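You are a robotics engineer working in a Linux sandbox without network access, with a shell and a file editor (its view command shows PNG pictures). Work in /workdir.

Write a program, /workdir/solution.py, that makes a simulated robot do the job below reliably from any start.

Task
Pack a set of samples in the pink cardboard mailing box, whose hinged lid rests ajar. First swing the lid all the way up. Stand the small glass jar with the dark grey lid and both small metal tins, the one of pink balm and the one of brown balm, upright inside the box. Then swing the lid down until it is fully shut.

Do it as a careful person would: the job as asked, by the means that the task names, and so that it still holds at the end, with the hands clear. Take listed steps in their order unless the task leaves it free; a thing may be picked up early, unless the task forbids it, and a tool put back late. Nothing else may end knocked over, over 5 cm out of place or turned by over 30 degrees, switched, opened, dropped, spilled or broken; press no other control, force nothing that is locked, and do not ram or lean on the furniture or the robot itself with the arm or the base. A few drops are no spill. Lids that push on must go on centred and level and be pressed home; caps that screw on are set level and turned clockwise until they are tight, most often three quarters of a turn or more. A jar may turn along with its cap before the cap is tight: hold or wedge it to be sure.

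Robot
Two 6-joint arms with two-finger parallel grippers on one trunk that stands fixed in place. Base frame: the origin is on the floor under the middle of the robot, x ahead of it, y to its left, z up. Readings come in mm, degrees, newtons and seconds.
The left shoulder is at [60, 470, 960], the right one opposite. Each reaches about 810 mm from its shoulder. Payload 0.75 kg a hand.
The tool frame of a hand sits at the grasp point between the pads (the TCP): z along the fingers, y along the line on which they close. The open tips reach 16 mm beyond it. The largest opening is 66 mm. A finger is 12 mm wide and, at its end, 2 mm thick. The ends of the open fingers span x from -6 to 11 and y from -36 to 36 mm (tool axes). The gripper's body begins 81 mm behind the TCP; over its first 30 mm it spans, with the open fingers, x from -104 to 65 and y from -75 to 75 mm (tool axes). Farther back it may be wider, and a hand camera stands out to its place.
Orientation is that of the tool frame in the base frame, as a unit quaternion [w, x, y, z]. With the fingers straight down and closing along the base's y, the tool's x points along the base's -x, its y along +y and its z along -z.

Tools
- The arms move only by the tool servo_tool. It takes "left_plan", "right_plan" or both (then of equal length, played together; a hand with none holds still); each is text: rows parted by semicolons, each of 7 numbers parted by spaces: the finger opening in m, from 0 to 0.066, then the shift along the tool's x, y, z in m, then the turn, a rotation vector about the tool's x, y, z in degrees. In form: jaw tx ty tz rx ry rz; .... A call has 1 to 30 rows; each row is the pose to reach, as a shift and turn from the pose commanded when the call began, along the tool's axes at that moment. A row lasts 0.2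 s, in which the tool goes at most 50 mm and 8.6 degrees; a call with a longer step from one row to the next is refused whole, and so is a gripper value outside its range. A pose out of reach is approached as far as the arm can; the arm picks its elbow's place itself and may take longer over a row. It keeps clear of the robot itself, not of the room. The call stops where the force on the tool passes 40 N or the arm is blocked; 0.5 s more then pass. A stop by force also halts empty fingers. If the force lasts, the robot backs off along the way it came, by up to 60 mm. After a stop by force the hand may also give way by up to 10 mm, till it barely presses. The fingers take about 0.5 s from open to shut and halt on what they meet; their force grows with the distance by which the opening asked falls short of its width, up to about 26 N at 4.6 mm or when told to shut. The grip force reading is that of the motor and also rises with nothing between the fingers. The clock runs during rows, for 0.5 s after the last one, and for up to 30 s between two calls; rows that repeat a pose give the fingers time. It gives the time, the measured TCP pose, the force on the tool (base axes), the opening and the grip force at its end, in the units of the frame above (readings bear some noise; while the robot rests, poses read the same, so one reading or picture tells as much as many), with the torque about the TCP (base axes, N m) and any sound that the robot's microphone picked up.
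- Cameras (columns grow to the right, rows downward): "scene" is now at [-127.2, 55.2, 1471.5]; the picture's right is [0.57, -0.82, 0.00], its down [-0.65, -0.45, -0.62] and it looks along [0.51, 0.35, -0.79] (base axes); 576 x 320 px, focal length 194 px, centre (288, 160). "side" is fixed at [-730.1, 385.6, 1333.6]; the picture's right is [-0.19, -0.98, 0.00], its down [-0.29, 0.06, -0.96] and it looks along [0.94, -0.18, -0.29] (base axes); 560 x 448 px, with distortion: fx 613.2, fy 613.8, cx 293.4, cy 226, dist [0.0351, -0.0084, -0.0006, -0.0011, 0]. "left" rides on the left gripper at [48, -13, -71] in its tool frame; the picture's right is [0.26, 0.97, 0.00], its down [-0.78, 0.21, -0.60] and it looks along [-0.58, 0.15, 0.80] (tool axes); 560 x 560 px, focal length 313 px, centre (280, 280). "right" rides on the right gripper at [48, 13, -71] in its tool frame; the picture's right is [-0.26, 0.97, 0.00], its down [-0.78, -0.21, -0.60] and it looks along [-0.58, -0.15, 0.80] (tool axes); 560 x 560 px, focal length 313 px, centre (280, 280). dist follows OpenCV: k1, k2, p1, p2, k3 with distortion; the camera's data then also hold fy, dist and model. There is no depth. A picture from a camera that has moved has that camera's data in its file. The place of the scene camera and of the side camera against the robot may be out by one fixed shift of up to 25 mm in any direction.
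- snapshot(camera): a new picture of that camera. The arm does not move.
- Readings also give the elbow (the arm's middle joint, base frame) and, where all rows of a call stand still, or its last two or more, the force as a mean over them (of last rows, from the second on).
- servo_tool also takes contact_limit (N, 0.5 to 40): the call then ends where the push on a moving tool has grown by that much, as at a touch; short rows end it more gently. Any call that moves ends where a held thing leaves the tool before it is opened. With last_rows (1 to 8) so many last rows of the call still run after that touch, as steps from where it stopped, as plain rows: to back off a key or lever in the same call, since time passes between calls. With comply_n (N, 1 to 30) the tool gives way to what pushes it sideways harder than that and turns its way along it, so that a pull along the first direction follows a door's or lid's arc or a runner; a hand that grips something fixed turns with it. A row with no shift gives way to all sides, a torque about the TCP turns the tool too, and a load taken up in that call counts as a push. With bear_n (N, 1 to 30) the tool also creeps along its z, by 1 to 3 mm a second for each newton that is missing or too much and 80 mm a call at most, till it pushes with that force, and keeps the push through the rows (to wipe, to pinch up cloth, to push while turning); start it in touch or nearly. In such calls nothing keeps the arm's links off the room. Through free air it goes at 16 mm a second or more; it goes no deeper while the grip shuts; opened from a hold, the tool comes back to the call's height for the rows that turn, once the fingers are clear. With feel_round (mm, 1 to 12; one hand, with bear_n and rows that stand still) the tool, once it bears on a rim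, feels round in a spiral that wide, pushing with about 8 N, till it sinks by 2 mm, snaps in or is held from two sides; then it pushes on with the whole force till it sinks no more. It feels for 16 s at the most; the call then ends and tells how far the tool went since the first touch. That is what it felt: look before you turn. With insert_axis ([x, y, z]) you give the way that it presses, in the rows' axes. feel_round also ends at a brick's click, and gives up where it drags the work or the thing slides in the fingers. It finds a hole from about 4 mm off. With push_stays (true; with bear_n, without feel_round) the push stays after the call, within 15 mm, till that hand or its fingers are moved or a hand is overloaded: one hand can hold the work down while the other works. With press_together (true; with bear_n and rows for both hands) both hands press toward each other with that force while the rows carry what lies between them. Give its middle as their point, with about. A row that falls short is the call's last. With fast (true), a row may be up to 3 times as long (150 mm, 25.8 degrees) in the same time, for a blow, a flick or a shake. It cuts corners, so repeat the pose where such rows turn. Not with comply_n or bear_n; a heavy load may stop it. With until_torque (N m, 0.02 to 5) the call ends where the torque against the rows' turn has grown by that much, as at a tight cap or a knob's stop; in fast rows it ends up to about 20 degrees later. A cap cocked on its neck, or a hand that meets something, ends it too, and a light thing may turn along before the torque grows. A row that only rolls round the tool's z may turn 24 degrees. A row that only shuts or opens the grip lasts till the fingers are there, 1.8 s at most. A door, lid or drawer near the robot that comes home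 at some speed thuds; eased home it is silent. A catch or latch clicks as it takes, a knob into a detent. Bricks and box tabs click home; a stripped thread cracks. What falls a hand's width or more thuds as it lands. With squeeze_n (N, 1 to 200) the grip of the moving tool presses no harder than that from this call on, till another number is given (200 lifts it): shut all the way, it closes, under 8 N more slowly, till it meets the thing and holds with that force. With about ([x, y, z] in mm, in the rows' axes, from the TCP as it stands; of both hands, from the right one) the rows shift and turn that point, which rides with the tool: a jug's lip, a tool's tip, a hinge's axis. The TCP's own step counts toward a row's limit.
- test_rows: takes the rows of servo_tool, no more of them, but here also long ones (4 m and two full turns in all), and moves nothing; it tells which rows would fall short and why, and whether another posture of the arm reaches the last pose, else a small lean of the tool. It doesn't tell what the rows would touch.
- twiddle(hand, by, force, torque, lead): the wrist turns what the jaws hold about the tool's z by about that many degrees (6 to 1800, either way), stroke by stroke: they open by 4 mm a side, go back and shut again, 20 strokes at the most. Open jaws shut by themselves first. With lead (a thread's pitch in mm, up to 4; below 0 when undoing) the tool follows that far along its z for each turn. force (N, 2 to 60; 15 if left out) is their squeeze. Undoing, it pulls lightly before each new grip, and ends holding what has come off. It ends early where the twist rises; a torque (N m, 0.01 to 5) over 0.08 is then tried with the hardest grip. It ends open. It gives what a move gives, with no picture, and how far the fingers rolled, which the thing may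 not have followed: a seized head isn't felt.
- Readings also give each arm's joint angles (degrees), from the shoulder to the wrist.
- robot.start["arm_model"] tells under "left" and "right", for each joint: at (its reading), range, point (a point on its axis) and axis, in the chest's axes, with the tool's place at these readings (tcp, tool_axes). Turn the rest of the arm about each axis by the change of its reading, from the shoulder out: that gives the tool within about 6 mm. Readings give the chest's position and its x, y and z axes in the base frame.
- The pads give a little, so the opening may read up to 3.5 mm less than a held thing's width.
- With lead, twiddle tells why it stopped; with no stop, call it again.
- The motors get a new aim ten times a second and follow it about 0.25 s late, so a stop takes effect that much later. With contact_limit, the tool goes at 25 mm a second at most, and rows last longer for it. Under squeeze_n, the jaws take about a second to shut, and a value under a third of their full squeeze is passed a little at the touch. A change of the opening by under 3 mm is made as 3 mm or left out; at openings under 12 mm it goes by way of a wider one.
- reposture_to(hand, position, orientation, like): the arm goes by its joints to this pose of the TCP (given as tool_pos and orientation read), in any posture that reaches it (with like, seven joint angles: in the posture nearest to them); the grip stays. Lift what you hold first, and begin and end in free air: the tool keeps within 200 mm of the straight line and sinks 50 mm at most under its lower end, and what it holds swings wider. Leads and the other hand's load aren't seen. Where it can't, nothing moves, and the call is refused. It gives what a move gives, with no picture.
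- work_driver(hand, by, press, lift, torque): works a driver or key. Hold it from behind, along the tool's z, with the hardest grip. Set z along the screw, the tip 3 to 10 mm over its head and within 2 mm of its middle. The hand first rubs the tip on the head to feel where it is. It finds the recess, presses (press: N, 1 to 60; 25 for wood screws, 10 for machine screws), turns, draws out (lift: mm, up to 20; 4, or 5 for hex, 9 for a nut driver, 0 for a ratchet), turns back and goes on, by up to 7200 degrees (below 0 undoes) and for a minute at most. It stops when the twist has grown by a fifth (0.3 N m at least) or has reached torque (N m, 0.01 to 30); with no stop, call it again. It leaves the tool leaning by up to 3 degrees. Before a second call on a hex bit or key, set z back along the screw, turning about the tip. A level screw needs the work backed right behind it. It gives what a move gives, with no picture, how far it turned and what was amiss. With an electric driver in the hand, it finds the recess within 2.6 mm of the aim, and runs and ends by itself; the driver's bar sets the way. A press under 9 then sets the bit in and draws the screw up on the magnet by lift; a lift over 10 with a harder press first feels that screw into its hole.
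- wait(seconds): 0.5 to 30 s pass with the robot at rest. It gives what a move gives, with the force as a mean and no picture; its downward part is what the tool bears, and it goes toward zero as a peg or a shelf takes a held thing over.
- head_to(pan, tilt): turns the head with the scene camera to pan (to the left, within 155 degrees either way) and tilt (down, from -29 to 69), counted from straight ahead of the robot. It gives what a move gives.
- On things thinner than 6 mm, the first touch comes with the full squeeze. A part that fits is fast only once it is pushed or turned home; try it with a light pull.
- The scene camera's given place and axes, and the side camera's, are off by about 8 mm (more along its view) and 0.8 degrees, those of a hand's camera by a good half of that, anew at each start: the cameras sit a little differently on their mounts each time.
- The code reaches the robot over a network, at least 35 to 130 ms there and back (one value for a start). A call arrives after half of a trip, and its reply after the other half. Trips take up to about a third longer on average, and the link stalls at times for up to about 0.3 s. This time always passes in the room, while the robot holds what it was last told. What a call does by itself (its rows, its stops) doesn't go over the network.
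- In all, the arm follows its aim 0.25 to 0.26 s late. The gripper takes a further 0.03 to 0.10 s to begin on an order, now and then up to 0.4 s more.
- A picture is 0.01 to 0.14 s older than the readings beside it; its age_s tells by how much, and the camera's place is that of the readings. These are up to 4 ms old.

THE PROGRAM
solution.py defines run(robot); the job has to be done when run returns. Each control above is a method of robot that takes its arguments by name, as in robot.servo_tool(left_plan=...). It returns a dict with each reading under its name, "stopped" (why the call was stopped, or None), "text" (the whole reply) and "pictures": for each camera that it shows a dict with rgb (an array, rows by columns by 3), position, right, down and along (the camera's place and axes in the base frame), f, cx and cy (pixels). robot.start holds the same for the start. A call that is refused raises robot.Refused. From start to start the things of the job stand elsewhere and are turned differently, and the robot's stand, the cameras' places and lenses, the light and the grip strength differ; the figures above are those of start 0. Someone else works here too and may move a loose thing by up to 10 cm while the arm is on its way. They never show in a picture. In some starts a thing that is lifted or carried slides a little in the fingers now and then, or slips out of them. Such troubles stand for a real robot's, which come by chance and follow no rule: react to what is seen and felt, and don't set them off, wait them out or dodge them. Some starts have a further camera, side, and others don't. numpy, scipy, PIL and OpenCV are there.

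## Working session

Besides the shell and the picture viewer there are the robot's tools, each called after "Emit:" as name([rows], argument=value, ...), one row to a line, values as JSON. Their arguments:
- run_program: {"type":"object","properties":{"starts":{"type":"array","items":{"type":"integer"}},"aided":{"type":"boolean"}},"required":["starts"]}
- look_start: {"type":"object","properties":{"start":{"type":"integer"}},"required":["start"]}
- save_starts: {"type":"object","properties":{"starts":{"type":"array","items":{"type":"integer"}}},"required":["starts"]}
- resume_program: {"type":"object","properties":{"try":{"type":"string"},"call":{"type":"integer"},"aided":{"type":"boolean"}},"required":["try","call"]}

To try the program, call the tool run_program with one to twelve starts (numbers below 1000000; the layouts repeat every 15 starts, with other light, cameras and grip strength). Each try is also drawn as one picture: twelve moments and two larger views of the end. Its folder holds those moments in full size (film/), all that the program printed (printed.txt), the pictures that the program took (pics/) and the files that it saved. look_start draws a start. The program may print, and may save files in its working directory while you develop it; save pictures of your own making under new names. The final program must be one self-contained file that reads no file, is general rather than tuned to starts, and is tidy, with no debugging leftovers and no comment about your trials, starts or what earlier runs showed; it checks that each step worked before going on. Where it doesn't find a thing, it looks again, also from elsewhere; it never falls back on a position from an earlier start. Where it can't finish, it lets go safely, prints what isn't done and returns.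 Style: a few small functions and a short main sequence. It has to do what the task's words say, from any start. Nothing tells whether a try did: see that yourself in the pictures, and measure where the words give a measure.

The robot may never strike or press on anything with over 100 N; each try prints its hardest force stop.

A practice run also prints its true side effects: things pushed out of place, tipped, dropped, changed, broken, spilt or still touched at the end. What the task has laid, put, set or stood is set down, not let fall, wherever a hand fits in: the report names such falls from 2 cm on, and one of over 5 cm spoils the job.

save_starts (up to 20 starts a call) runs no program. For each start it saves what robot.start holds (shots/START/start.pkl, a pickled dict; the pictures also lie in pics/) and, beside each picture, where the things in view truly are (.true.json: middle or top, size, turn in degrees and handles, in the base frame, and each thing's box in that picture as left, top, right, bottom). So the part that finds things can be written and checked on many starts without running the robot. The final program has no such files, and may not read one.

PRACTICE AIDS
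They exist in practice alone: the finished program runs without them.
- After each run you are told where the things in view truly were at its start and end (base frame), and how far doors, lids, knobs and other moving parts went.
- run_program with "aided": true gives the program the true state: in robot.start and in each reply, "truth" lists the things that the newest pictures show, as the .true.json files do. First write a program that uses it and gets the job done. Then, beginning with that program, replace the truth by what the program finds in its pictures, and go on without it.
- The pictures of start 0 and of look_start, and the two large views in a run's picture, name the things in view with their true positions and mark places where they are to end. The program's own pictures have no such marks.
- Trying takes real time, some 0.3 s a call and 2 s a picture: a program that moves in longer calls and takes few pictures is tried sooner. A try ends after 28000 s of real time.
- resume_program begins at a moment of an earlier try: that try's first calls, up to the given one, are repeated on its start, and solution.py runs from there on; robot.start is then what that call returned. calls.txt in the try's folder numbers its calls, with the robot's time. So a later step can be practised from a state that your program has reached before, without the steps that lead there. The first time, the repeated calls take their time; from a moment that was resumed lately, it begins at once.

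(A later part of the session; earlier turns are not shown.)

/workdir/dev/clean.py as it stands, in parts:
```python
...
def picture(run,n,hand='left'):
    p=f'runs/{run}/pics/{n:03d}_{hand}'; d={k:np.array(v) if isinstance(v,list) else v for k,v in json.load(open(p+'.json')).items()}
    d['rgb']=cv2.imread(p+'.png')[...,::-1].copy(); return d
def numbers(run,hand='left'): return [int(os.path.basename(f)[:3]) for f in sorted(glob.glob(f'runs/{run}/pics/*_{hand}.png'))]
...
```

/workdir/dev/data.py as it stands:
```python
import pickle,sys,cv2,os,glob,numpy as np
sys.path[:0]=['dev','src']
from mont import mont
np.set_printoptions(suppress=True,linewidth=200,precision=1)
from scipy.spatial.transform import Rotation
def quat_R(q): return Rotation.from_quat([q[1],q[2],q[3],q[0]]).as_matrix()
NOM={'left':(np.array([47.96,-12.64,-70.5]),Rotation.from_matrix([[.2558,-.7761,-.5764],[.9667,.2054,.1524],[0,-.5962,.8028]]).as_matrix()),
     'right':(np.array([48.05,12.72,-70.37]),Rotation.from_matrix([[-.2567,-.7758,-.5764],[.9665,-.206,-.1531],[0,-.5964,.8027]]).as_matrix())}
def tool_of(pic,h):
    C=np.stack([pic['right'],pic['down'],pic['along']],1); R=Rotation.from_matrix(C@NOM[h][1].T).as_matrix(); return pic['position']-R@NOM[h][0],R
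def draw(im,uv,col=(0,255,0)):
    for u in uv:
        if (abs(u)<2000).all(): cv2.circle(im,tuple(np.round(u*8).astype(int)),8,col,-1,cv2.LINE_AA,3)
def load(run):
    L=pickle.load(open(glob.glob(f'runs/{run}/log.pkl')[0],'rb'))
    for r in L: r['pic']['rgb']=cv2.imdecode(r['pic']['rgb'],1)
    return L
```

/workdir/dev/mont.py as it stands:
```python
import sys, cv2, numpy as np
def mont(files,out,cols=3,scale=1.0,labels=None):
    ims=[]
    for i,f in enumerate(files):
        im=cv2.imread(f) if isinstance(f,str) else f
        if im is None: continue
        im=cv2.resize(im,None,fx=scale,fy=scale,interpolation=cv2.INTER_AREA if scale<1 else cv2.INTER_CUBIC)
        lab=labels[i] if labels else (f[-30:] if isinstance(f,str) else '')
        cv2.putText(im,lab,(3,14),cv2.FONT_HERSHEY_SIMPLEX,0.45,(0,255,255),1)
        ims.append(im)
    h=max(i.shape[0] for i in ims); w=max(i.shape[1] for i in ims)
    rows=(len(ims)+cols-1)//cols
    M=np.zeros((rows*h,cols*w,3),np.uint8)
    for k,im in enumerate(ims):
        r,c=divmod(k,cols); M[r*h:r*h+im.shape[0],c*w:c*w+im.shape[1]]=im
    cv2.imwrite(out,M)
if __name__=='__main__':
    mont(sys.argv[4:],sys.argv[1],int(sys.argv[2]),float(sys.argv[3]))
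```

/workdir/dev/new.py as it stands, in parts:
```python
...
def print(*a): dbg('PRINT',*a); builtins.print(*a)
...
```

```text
truly, at the end (base frame, mm): pink mailer lid middle [384.0, 327.0, 812.0], turned to -0.0 degrees (shut 0.0, open 130.0); sample jar middle [387.0, 382.0, 777.0], turned -60.0 degrees; balm tin middle [394.0, 326.0, 774.0], turned -100.0 degrees; balm tin middle [390.0, 264.0, 774.0], turned -76.0 degrees; lid middle [387.0, 382.0, 798.0], turned -60.0 degrees; pink mailer middle [390.0, 327.0, 780.0], turned -90.0 degrees; eye shadow palette lid middle [556.0, 546.0, 805.0], turned to 105.0 degrees (shut 0.0, open 125.0); glass cleaner spray trigger middle [430.0, -253.0, 975.0], turned to -0.0 degrees (shut 0.0, open 20.0); eye shadow palette middle [500.0, 540.0, 756.0], turned -84.0 degrees; lip gloss middle [480.0, 690.0, 802.0], turned -90.0 degrees; glass cleaner spray middle [430.0, -290.0, 885.0], turned -90.0 degrees; lip gloss middle [450.0, 730.0, 802.0], turned -90.0 degrees; lip gloss middle [480.0, 770.0, 802.0], turned -90.0 degrees; bulb mirror middle [740.0, 470.0, 985.0], turned -90.0 degrees; card reader middle [480.0, -460.0, 761.0], turned -78.0 degrees; microfibre cloth middle [585.0, 167.0, 753.0], its own corners [[512.0, 246.0, 754.0], [508.0, 99.0, 753.0], [655.0, 91.0, 755.0], [659.0, 238.0, 754.0]], 100% lying open
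truly, parts that move: pink mailer lid turns from 0 (shut) to 130 (open) degrees: 29.3 at the start, -0 to 130 on the way, -0 at the end; glass cleaner spray trigger turns from 0 (shut) to 20 (open) degrees: -0 at the start, -0 to -0 on the way, -0 at the end; eye shadow palette lid turns from 0 (shut) to 125 (open) degrees: 105 at the start, 105 to 105 on the way, 105 at the end; airbrush compressor vent valve turns from 0 (shut) to 90 (open) degrees: 0 at the start, 0 to 0 on the way, 0 at the end; airbrush compressor power switch slides from 0 (shut) to 18 (open) mm: 0 at the start, 0 to 0 on the way, 0 at the end; bulb mirror power switch slides from 0 (shut) to 18 (open) mm: 0 at the start, 0 to 0 on the way, 0 at the end; airbrush air slider slides from 0 (shut) to 18 (open) mm: 0 at the start, 0 to 0 on the way, 0 at the end; mirror table blushers drawer slides from 0 (shut) to 330 (open) mm: 0 at the start, 0 to 0 on the way, 0 at the end
Done: the samples stand in the box and its lid is shut.

start 373: the program ran to its end; ended at 264 s after 177 calls; force stops 0; side effects: none; picture: runs/054_start373/film.png
truly, at the start (base frame, mm): pink mailer lid middle [403.0, 330.0, 847.0], turned to 29.3 degrees (shut 0.0, open 130.0); sample jar middle [360.0, 110.0, 774.0], turned -90.0 degrees; pink mailer inside top [400.0, 330.0, 753.0], turned -90.0 degrees; balm tin middle [359.0, 33.0, 771.0], turned 167.0 degrees; balm tin middle [403.0, 174.0, 771.0], turned 80.0 degrees; glass cleaner spray trigger middle [430.0, -253.0, 975.0], turned to -0.0 degrees (shut 0.0, open 20.0); glass cleaner spray middle [430.0, -290.0, 885.0], turned -90.0 degrees; card reader middle [480.0, -460.0, 761.0], turned -78.0 degrees; pink mailer middle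 [400.0, 330.0, 780.0], turned -90.0 degrees; eye shadow palette lid middle [556.0, 546.0, 805.0], turned to 105.0 degrees (shut 0.0, open 125.0); airbrush compressor vent valve middle [643.0, -150.0, 939.0], turned to 0.0 degrees (shut 0.0, open 90.0); eye shadow palette middle [500.0, 540.0, 756.0], turned -84.0 degrees; card reader charger middle [730.0, -450.0, 768.0], turned -90.0 degrees; airbrush compressor power switch middle [596.0, -111.0, 898.0], slid to 0.0 (shut 0.0, open 18.0); lid middle [360.0, 110.0, 795.0], turned -90.0 degrees; lip gloss middle [480.0, 690.0, 802.0], turned -90.0 degrees
truly, at the end (base frame, mm): pink mailer lid middle [388.0, 329.0, 812.0], turned to -0.0 degrees (shut 0.0, open 130.0); sample jar middle [398.0, 385.0, 777.0], turned -74.0 degrees; balm tin middle [397.0, 322.0, 774.0], turned -148.0 degrees; balm tin middle [392.0, 264.0, 774.0], turned 95.0 degrees; lid middle [398.0, 385.0, 798.0], turned -74.0 degrees; pink mailer middle [394.0, 329.0, 780.0], turned -90.0 degrees; eye shadow palette lid middle [556.0, 546.0, 805.0], turned to 105.0 degrees (shut 0.0, open 125.0); glass cleaner spray trigger middle [430.0, -253.0, 975.0], turned to -0.0 degrees (shut 0.0, open 20.0); eye shadow palette middle [500.0, 540.0, 756.0], turned -84.0 degrees; lip gloss middle [480.0, 690.0, 802.0], turned -90.0 degrees; glass cleaner spray middle [430.0, -290.0, 885.0], turned -90.0 degrees; lip gloss middle [450.0, 730.0, 802.0], turned -90.0 degrees; bulb mirror middle [740.0, 470.0, 985.0], turned -90.0 degrees; lip gloss middle [480.0, 770.0, 802.0], turned -90.0 degrees; card reader middle [480.0, -460.0, 761.0], turned -78.0 degrees; microfibre cloth middle [585.0, 167.0, 753.0], its own corners [[512.0, 246.0, 754.0], [508.0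, 99.0, 753.0], [655.0, 91.0, 755.0], [659.0, 238.0, 754.0]], 100% lying open
truly, parts that move: pink mailer lid turns from 0 (shut) to 130 (open) degrees: 29.3 at the start, -0 to 130 on the way, -0 at the end; glass cleaner spray trigger turns from 0 (shut) to 20 (open) degrees: -0 at the start, -0 to -0 on the way, -0 at the end; eye shadow palette lid turns from 0 (shut) to 125 (open) degrees: 105 at the start, 105 to 105 on the way, 105 at the end; airbrush compressor vent valve turns from 0 (shut) to 90 (open) degrees: 0 at the start, 0 to 0 on the way, 0 at the end; airbrush compressor power switch slides from 0 (shut) to 18 (open) mm: 0 at the start, 0 to 0 on the way, 0 at the end; bulb mirror power switch slides from 0 (shut) to 18 (open) mm: 0 at the start, 0 to 0 on the way, 0 at the end; airbrush air slider slides from 0 (shut) to 18 (open) mm: 0 at the start, 0 to 0 on the way, 0 at the end
Done: the samples stand in the box and its lid is shut.

start 374: the program ran to its end; ended at 274 s after 183 calls; force stops 0; side effects: none; picture: runs/054_start374/film.png
truly, at the start (base frame, mm): pink mailer lid middle [403.0, 330.0, 847.0], turned to 29.3 degrees (shut 0.0, open 130.0); sample jar middle [360.0, 110.0, 774.0], turned -90.0 degrees; pink mailer inside top [400.0, 330.0, 753.0], turned -90.0 degrees; balm tin middle [345.0, -59.0, 771.0], turned 110.0 degrees; balm tin middle [471.0, 120.0, 771.0], turned 97.0 degrees; glass cleaner spray trigger middle [430.0, -253.0, 975.0], turned to -0.0 degrees (shut 0.0, open 20.0); glass cleaner spray middle [430.0, -290.0, 885.0], turned -90.0 degrees; card reader middle [480.0, -460.0, 761.0], turned -78.0 degrees; pink mailer middle [400.0, 330.0, 780.0], turned -90.0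 degrees; eye shadow palette lid middle [556.0, 546.0, 805.0], turned to 105.0 degrees (shut 0.0, open 125.0); eye shadow palette middle [500.0, 540.0, 756.0], turned -84.0 degrees; airbrush compressor vent valve middle [643.0, -150.0, 939.0], turned to 0.0 degrees (shut 0.0, open 90.0); lip gloss middle [480.0, 690.0, 802.0], turned -90.0 degrees; card reader charger middle [730.0, -450.0, 768.0], turned -90.0 degrees; lip gloss middle [450.0, 730.0, 802.0], turned -90.0 degrees; airbrush compressor power switch middle [596.0, -111.0, 898.0], slid to 0.0 (shut 0.0, open 18.0)
truly, at the end (base frame, mm): pink mailer lid middle [387.0, 329.0, 812.0], turned to -0.0 degrees (shut 0.0, open 130.0); sample jar middle [386.0, 381.0, 777.0], turned -79.0 degrees; balm tin middle [394.0, 323.0, 774.0], turned 74.0 degrees; balm tin middle [390.0, 269.0, 774.0], turned 44.0 degrees; lid middle [386.0, 381.0, 798.0], turned -79.0 degrees; pink mailer middle [393.0, 329.0, 780.0], turned -91.0 degrees; eye shadow palette lid middle [556.0, 546.0, 805.0], turned to 105.0 degrees (shut 0.0, open 125.0); eye shadow palette middle [500.0, 540.0, 756.0], turned -84.0 degrees; glass cleaner spray trigger middle [430.0, -253.0, 975.0], turned to -0.0 degrees (shut 0.0, open 20.0); lip gloss middle [480.0, 690.0, 802.0], turned -90.0 degrees; lip gloss middle [450.0, 730.0, 802.0], turned -90.0 degrees; glass cleaner spray middle [430.0, -290.0, 885.0], turned -90.0 degrees; lip gloss middle [480.0, 770.0, 802.0], turned -90.0 degrees; bulb mirror middle [740.0, 470.0, 985.0], turned -90.0 degrees; bulb mirror power switch middle [666.0, 619.0, 800.0], slid to 0.0 (shut 0.0, open 18.0); card reader middle [480.0, -460.0, 761.0], turned -78.0 degrees
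truly, parts that move: pink mailer lid turns from 0 (shut) to 130 (open) degrees: 29.3 at the start, -0 to 130 on the way, -0 at the end; glass cleaner spray trigger turns from 0 (shut) to 20 (open) degrees: -0 at the start, -0 to -0 on the way, -0 at the end; eye shadow palette lid turns from 0 (shut) to 125 (open) degrees: 105 at the start, 105 to 105 on the way, 105 at the end; airbrush compressor vent valve turns from 0 (shut) to 90 (open) degrees: 0 at the start, 0 to 0 on the way, 0 at the end; airbrush compressor power switch slides from 0 (shut) to 18 (open) mm: 0 at the start, 0 to 0 on the way, 0 at the end; bulb mirror power switch slides from 0 (shut) to 18 (open) mm: 0 at the start, 0 to 0 on the way, 0 at the end; airbrush air slider slides from 0 (shut) to 18 (open) mm: 0 at the start, 0 to 0 on the way, 0 at the end; mirror table blushers drawer slides from 0 (shut) to 330 (open) mm: 0 at the start, 0 to 0 on the way, 0 at the end
Done: the samples stand in the box and its lid is shut.

start 376: the program ran to its end; ended at 250 s after 168 calls; force stops 0; side effects: none; picture: runs/054_start376/film.png
truly, at the start (base frame, mm): pink mailer lid middle [453.0, 330.0, 847.0], turned to 29.3 degrees (shut 0.0, open 130.0); sample jar middle [410.0, 110.0, 774.0], turned -90.0 degrees; pink mailer inside top [450.0, 330.0, 753.0], turned -90.0 degrees; balm tin middle [411.0, 35.0, 771.0], turned 174.0 degrees; balm tin middle [489.0, 123.0, 771.0], turned -85.0 degrees; glass cleaner spray trigger middle [480.0, -253.0, 975.0], turned to -0.0 degrees (shut 0.0, open 20.0); glass cleaner spray middle [480.0, -290.0, 885.0], turned -90.0 degrees; card reader middle [530.0, -460.0, 761.0], turned -78.0 degrees; pink mailer middle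 [450.0, 330.0, 780.0], turned -90.0 degrees; lid middle [410.0, 110.0, 795.0], turned -90.0 degrees; airbrush compressor vent valve middle [693.0, -150.0, 939.0], turned to 0.0 degrees (shut 0.0, open 90.0)
truly, at the end (base frame, mm): pink mailer lid middle [441.0, 328.0, 812.0], turned to -0.0 degrees (shut 0.0, open 130.0); sample jar middle [451.0, 383.0, 777.0], turned -44.0 degrees; balm tin middle [452.0, 323.0, 774.0], turned 131.0 degrees; balm tin middle [451.0, 266.0, 774.0], turned -81.0 degrees; lid middle [451.0, 383.0, 798.0], turned -44.0 degrees; pink mailer middle [447.0, 328.0, 780.0], turned -90.0 degrees; eye shadow palette lid middle [606.0, 546.0, 805.0], turned to 105.0 degrees (shut 0.0, open 125.0); eye shadow palette middle [550.0, 540.0, 756.0], turned -84.0 degrees; glass cleaner spray trigger middle [480.0, -253.0, 975.0], turned to -0.0 degrees (shut 0.0, open 20.0); lip gloss middle [530.0, 690.0, 802.0], turned -90.0 degrees; lip gloss middle [500.0, 730.0, 802.0], turned -90.0 degrees; glass cleaner spray middle [480.0, -290.0, 885.0], turned -90.0 degrees; bulb mirror middle [790.0, 470.0, 985.0], turned -90.0 degrees; lip gloss middle [530.0, 770.0, 802.0], turned -90.0 degrees; card reader middle [530.0, -460.0, 761.0], turned -78.0 degrees; microfibre cloth middle [635.0, 167.0, 753.0], its own corners [[562.0, 246.0, 754.0], [558.0, 99.0, 753.0], [705.0, 91.0, 755.0], [709.0, 238.0, 754.0]], 100% lying open
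truly, parts that move: pink mailer lid turns from 0 (shut) to 130 (open) degrees: 29.3 at the start, -0 to 130 on the way, -0 at the end; glass cleaner spray trigger turns from 0 (shut) to 20 (open) degrees: -0 at the start, -0 to -0 on the way, -0 at the end; airbrush compressor vent valve turns from 0 (shut) to 90 (open) degrees: 0 at the start, 0 to 0 on the way, 0 at the end; eye shadow palette lid turns from 0 (shut) to 125 (open) degrees: 105 at the start, 105 to 105 on the way, 105 at the end; bulb mirror power switch slides from 0 (shut) to 18 (open) mm: 0 at the start, 0 to 0 on the way, 0 at the end; airbrush air slider slides from 0 (shut) to 18 (open) mm: 0 at the start, 0 to 0 on the way, 0 at the end; airbrush compressor power switch slides from 0 (shut) to 18 (open) mm: 0 at the start, 0 to 0 on the way, 0 at the end
Done: the samples stand in the box and its lid is shut.

start 377: the program ran to its end; ended at 251 s after 169 calls; force stops 0; side effects: none; picture: runs/054_start377/film.png
truly, at the start (base frame, mm): pink mailer lid middle [453.0, 330.0, 847.0], turned to 29.3 degrees (shut 0.0, open 130.0); sample jar middle [410.0, 110.0, 774.0], turned -90.0 degrees; pink mailer inside top [450.0, 330.0, 753.0], turned -90.0 degrees; balm tin middle [392.0, -5.0, 771.0], turned 64.0 degrees; balm tin middle [427.0, 170.0, 771.0], turned 92.0 degrees; glass cleaner spray trigger middle [480.0, -253.0, 975.0], turned to -0.0 degrees (shut 0.0, open 20.0); glass cleaner spray middle [480.0, -290.0, 885.0], turned -90.0 degrees; card reader middle [530.0, -460.0, 761.0], turned -78.0 degrees; pink mailer middle [450.0, 330.0, 780.0], turned -90.0 degrees; airbrush compressor vent valve middle [693.0, -150.0, 939.0], turned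 to 0.0 degrees (shut 0.0, open 90.0)
truly, at the end (base frame, mm): pink mailer lid middle [437.0, 326.0, 812.0], turned to -0.0 degrees (shut 0.0, open 130.0); sample jar middle [445.0, 383.0, 777.0], turned -72.0 degrees; pink mailer inside top [443.0, 326.0, 753.0], turned -89.0 degrees; balm tin middle [449.0, 323.0, 774.0], turned 64.0 degrees; balm tin middle [450.0, 263.0, 774.0], turned 90.0 degrees; lid middle [445.0, 383.0, 798.0], turned -72.0 degrees; pink mailer middle [443.0, 326.0, 780.0], turned -89.0 degrees; eye shadow palette lid middle [606.0, 546.0, 805.0], turned to 105.0 degrees (shut 0.0, open 125.0); eye shadow palette middle [550.0, 540.0, 756.0], turned -84.0 degrees; glass cleaner spray trigger middle [480.0, -253.0, 975.0], turned to -0.0 degrees (shut 0.0, open 20.0); lip gloss middle [530.0, 690.0, 802.0], turned -90.0 degrees; lip gloss middle [500.0, 730.0, 802.0], turned -90.0 degrees; glass cleaner spray middle [480.0, -290.0, 885.0], turned -90.0 degrees; bulb mirror middle [790.0, 470.0, 985.0], turned -90.0 degrees; lip gloss middle [530.0, 770.0, 802.0], turned -90.0 degrees; card reader middle [530.0, -460.0, 761.0], turned -78.0 degrees
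truly, parts that move: pink mailer lid turns from 0 (shut) to 130 (open) degrees: 29.3 at the start, -0 to 130 on the way, -0 at the end; glass cleaner spray trigger turns from 0 (shut) to 20 (open) degrees: -0 at the start, -0 to -0 on the way, -0 at the end; airbrush compressor vent valve turns from 0 (shut) to 90 (open) degrees: 0 at the start, 0 to 0 on the way, 0 at the end; eye shadow palette lid turns from 0 (shut) to 125 (open) degrees: 105 at the start, 105 to 105 on the way, 105 at the end; bulb mirror power switch slides from 0 (shut) to 18 (open) mm: 0 at the start, 0 to 0 on the way, 0 at the end; airbrush air slider slides from 0 (shut) to 18 (open) mm: 0 at the start, 0 to 0 on the way, 0 at the end; airbrush compressor power switch slides from 0 (shut) to 18 (open) mm: 0 at the start, 0 to 0 on the way, 0 at the end; mirror table blushers drawer slides from 0 (shut) to 330 (open) mm: 0 at the start, 0 to 0 on the way, 0 at the end
Done: the samples stand in the box and its lid is shut.

start 393: the program ran to its end; ended at 302 s after 222 calls; force stops 0; side effects: none; picture: runs/054_start393/film.png
truly, at the start (base frame, mm): pink mailer lid middle [353.0, 330.0, 847.0], turned to 29.3 degrees (shut 0.0, open 130.0); sample jar middle [310.0, 110.0, 774.0], turned -90.0 degrees; pink mailer inside top [350.0, 330.0, 753.0], turned -90.0 degrees; balm tin middle [303.0, -160.0, 771.0], turned -17.0 degrees; balm tin middle [310.0, 182.0, 771.0], turned 83.0 degrees; glass cleaner spray trigger middle [380.0, -253.0, 975.0], turned to -0.0 degrees (shut 0.0, open 20.0); glass cleaner spray middle [380.0, -290.0, 885.0], turned -90.0 degrees; card reader middle [430.0, -460.0, 761.0], turned -78.0 degrees; airbrush compressor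 vent valve middle [593.0, -150.0, 939.0], turned to 0.0 degrees (shut 0.0, open 90.0); card reader charger middle [680.0, -450.0, 768.0], turned -90.0 degrees; pink mailer middle [350.0, 330.0, 780.0], turned -90.0 degrees; airbrush compressor power switch middle [546.0, -111.0, 898.0], slid to 0.0 (shut 0.0, open 18.0); lid middle [310.0, 110.0, 795.0], turned -90.0 degrees; airbrush compressor middle [620.0, -150.0, 840.0], turned -90.0 degrees
truly, at the end (base frame, mm): pink mailer lid middle [335.0, 328.0, 812.0], turned to -0.0 degrees (shut 0.0, open 130.0); sample jar middle [344.0, 385.0, 777.0], turned -90.0 degrees; balm tin middle [345.0, 327.0, 774.0], turned 82.0 degrees; balm tin middle [349.0, 268.0, 774.0], turned 82.0 degrees; lid middle [344.0, 385.0, 798.0], turned -90.0 degrees; glass cleaner spray trigger middle [380.0, -253.0, 975.0], turned to -0.0 degrees (shut 0.0, open 20.0); pink mailer middle [341.0, 328.0, 780.0], turned -90.0 degrees; eye shadow palette lid middle [506.0, 546.0, 805.0], turned to 105.0 degrees (shut 0.0, open 125.0); eye shadow palette middle [450.0, 540.0, 756.0], turned -84.0 degrees; glass cleaner spray middle [380.0, -290.0, 885.0], turned -90.0 degrees; lip gloss middle [430.0, 690.0, 802.0], turned -90.0 degrees; lip gloss middle [400.0, 730.0, 802.0], turned -90.0 degrees; card reader middle [430.0, -460.0, 761.0], turned -78.0 degrees; bulb mirror middle [690.0, 470.0, 985.0], turned -90.0 degrees; lip gloss middle [430.0, 770.0, 802.0], turned -90.0 degrees; microfibre cloth middle [535.0, 167.0, 753.0], its own corners [[462.0, 246.0, 754.0], [458.0, 99.0, 753.0], [605.0, 91.0, 755.0], [609.0, 238.0, 754.0]], 100% lying open
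truly, parts that move: pink mailer lid turns from 0 (shut) to 130 (open) degrees: 29.3 at the start, 0 to 130 on the way, -0 at the end; glass cleaner spray trigger turns from 0 (shut) to 20 (open) degrees: -0 at the start, -0 to -0 on the way, -0 at the end; airbrush compressor vent valve turns from 0 (shut) to 90 (open) degrees: 0 at the start, 0 to 0 on the way, 0 at the end; airbrush compressor power switch slides from 0 (shut) to 18 (open) mm: 0 at the start, 0 to 0 on the way, 0 at the end; eye shadow palette lid turns from 0 (shut) to 125 (open) degrees: 105 at the start, 105 to 105 on the way, 105 at the end; airbrush air slider slides from 0 (shut) to 18 (open) mm: 0 at the start, 0 to 0 on the way, 0 at the end; mirror table blushers drawer slides from 0 (shut) to 330 (open) mm: 0 at the start, 0 to 0 on the way, 0 at the end
Done: the samples stand in the box and its lid is shut.
```

```bash
cd /workdir && cmp solution.py dev/sol_054.py && cmp solution.py runs/054_start393/solution.py && echo same
grep -n '#' solution.py | grep -iv '^[0-9]*:# ---' | cut -c1-150
cat > dev/t_retry.py <<'E'
import sys; sys.path.insert(0,'dev')
from clean import *
out=[]
for run in ('054_start366','054_start367','054_start371'):
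    N=numbers(run); z={n:tool_of(picture(run,n),'left')[0][2] for n in N}; groups=[[]]
    for n in N:
        if z[n]<985: groups[-1].append(n)
        elif groups[-1]: groups.append([])
    g=[g for g in groups[1:] if g and len(g)<3][0]; print(run,g); out+=[f'runs/{run}/pics/{n:03d}_left.png' for n in (g[0],g[-1])]
open('/tmp/files','w').write(' '.join(out[0::2]+out[1::2]))
E
python dev/t_retry.py && python dev/mont.py /tmp/m.png 3 0.6 $(cat /tmp/files)
```

```text
same
17:# Lengths are in mm and angles in degrees, in the base frame unless said otherwise.
20:BOX_SIZE = np.array([130.0, 190.0, 60.0])       # front to hinge, along the hinge, height
22:HINGE = np.array([65.0, 0.0, 62.0])             # from the middle of the box's underside
78:        self.red += (rgb[..., 0] > 250) * np.clip(2 * self.red, 0, 0.15)     # a clipped red is redder than it reads
200:    foot: np.ndarray        # middle of the underside
201:    yaw: float              # direction from the front wall to the hinge
202:    lid: float              # 0 is shut
325:    face: float             # radius of the dark circle on top: the lid, or the tin's mouth
326:    red: tuple              # ranges of that circle's colour
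328:    looks: tuple            # how it stands out: weights of light and red, and how far it runs down the side
456:    SQUEEZE = 8.0           # N, a gentle grip that is ample for the weight of a sample
457:    # How far friction leaves each joint from its command, after it has moved up and down.
594:GRIP_HEIGHT = 22.0                          # where the pads hold a sample, above its foot
595:PAD_MIDDLE = np.array([2.0, 0.0, 0.0])      # in the tool frame
596:SLIDE = 34.0                                # how far a sample may slide down and still be held
597:LEANS = (0, 8, 15, 25, 35), (45,)           # of a grip: the usual ones, and the last resort
604:    tops: dict              # the middle of the top of each sample that was seen standing
815:                # The first sweep also tells how the hand was truly headed when it measured the box.
901:    doubt = max(28, 0.09 * np.linalg.norm(top - scene.box.foot))       # the survey is less sure far from the box
959:    packed = {}             # where each sample that was set down in the box had stood
054_start366 [219, 221]
054_start367 [165, 168]
054_start371 [162, 164]
```

View /tmp/m.png

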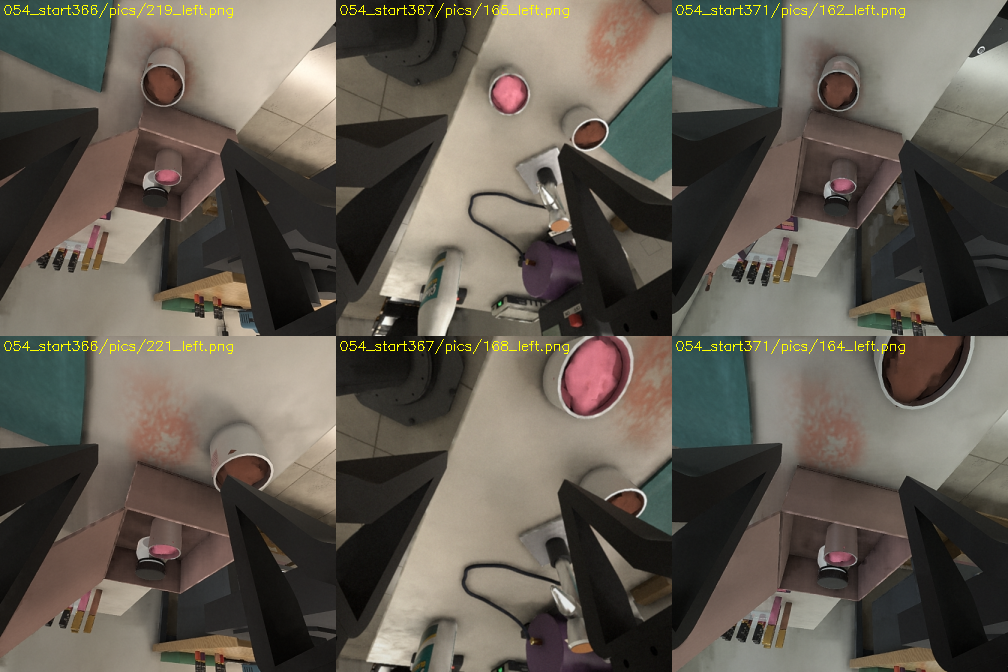

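View /workdir/runs/054_start369/film.png

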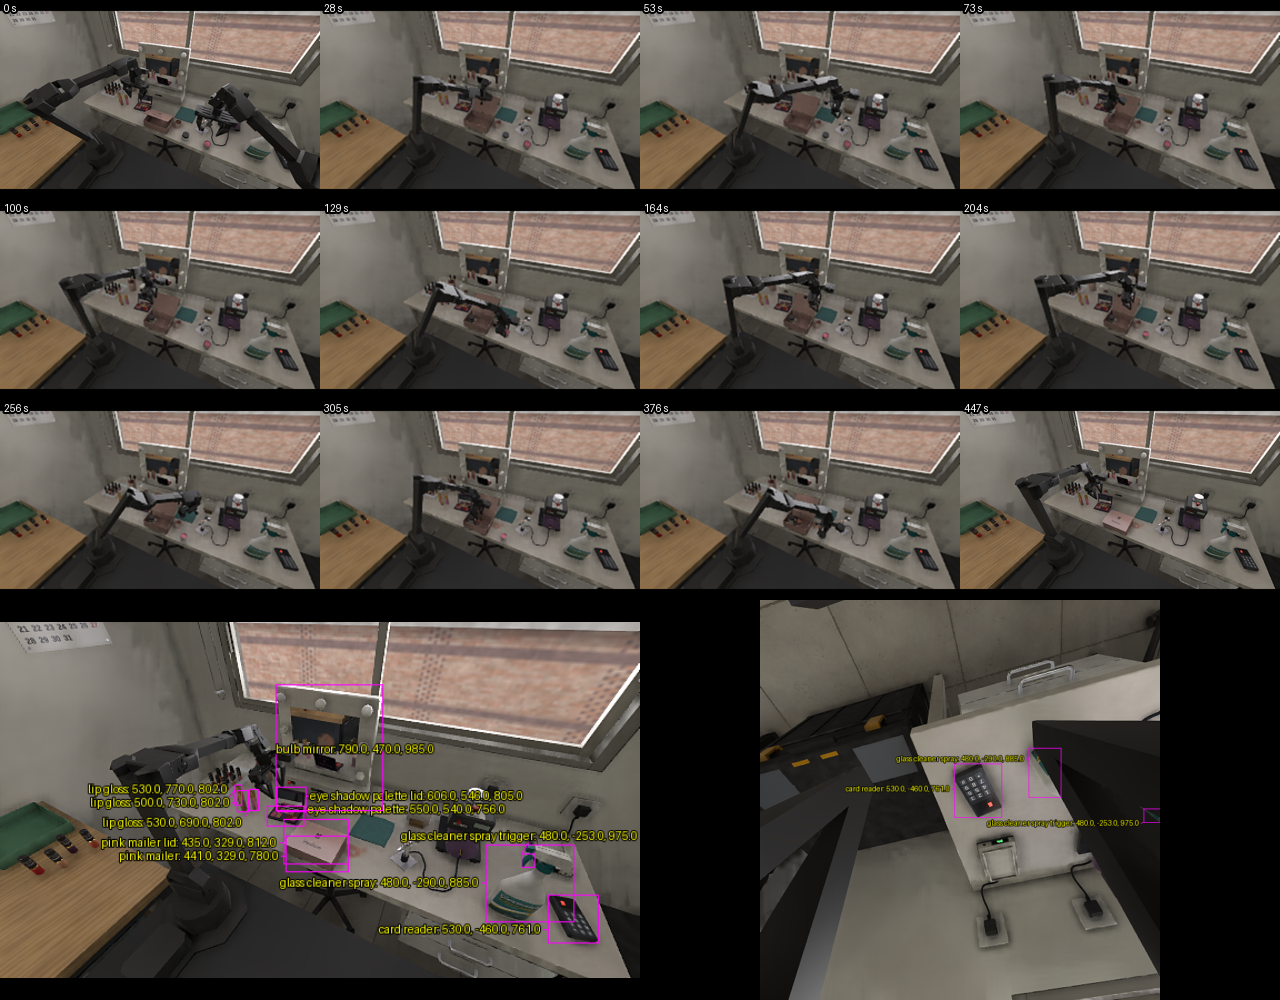

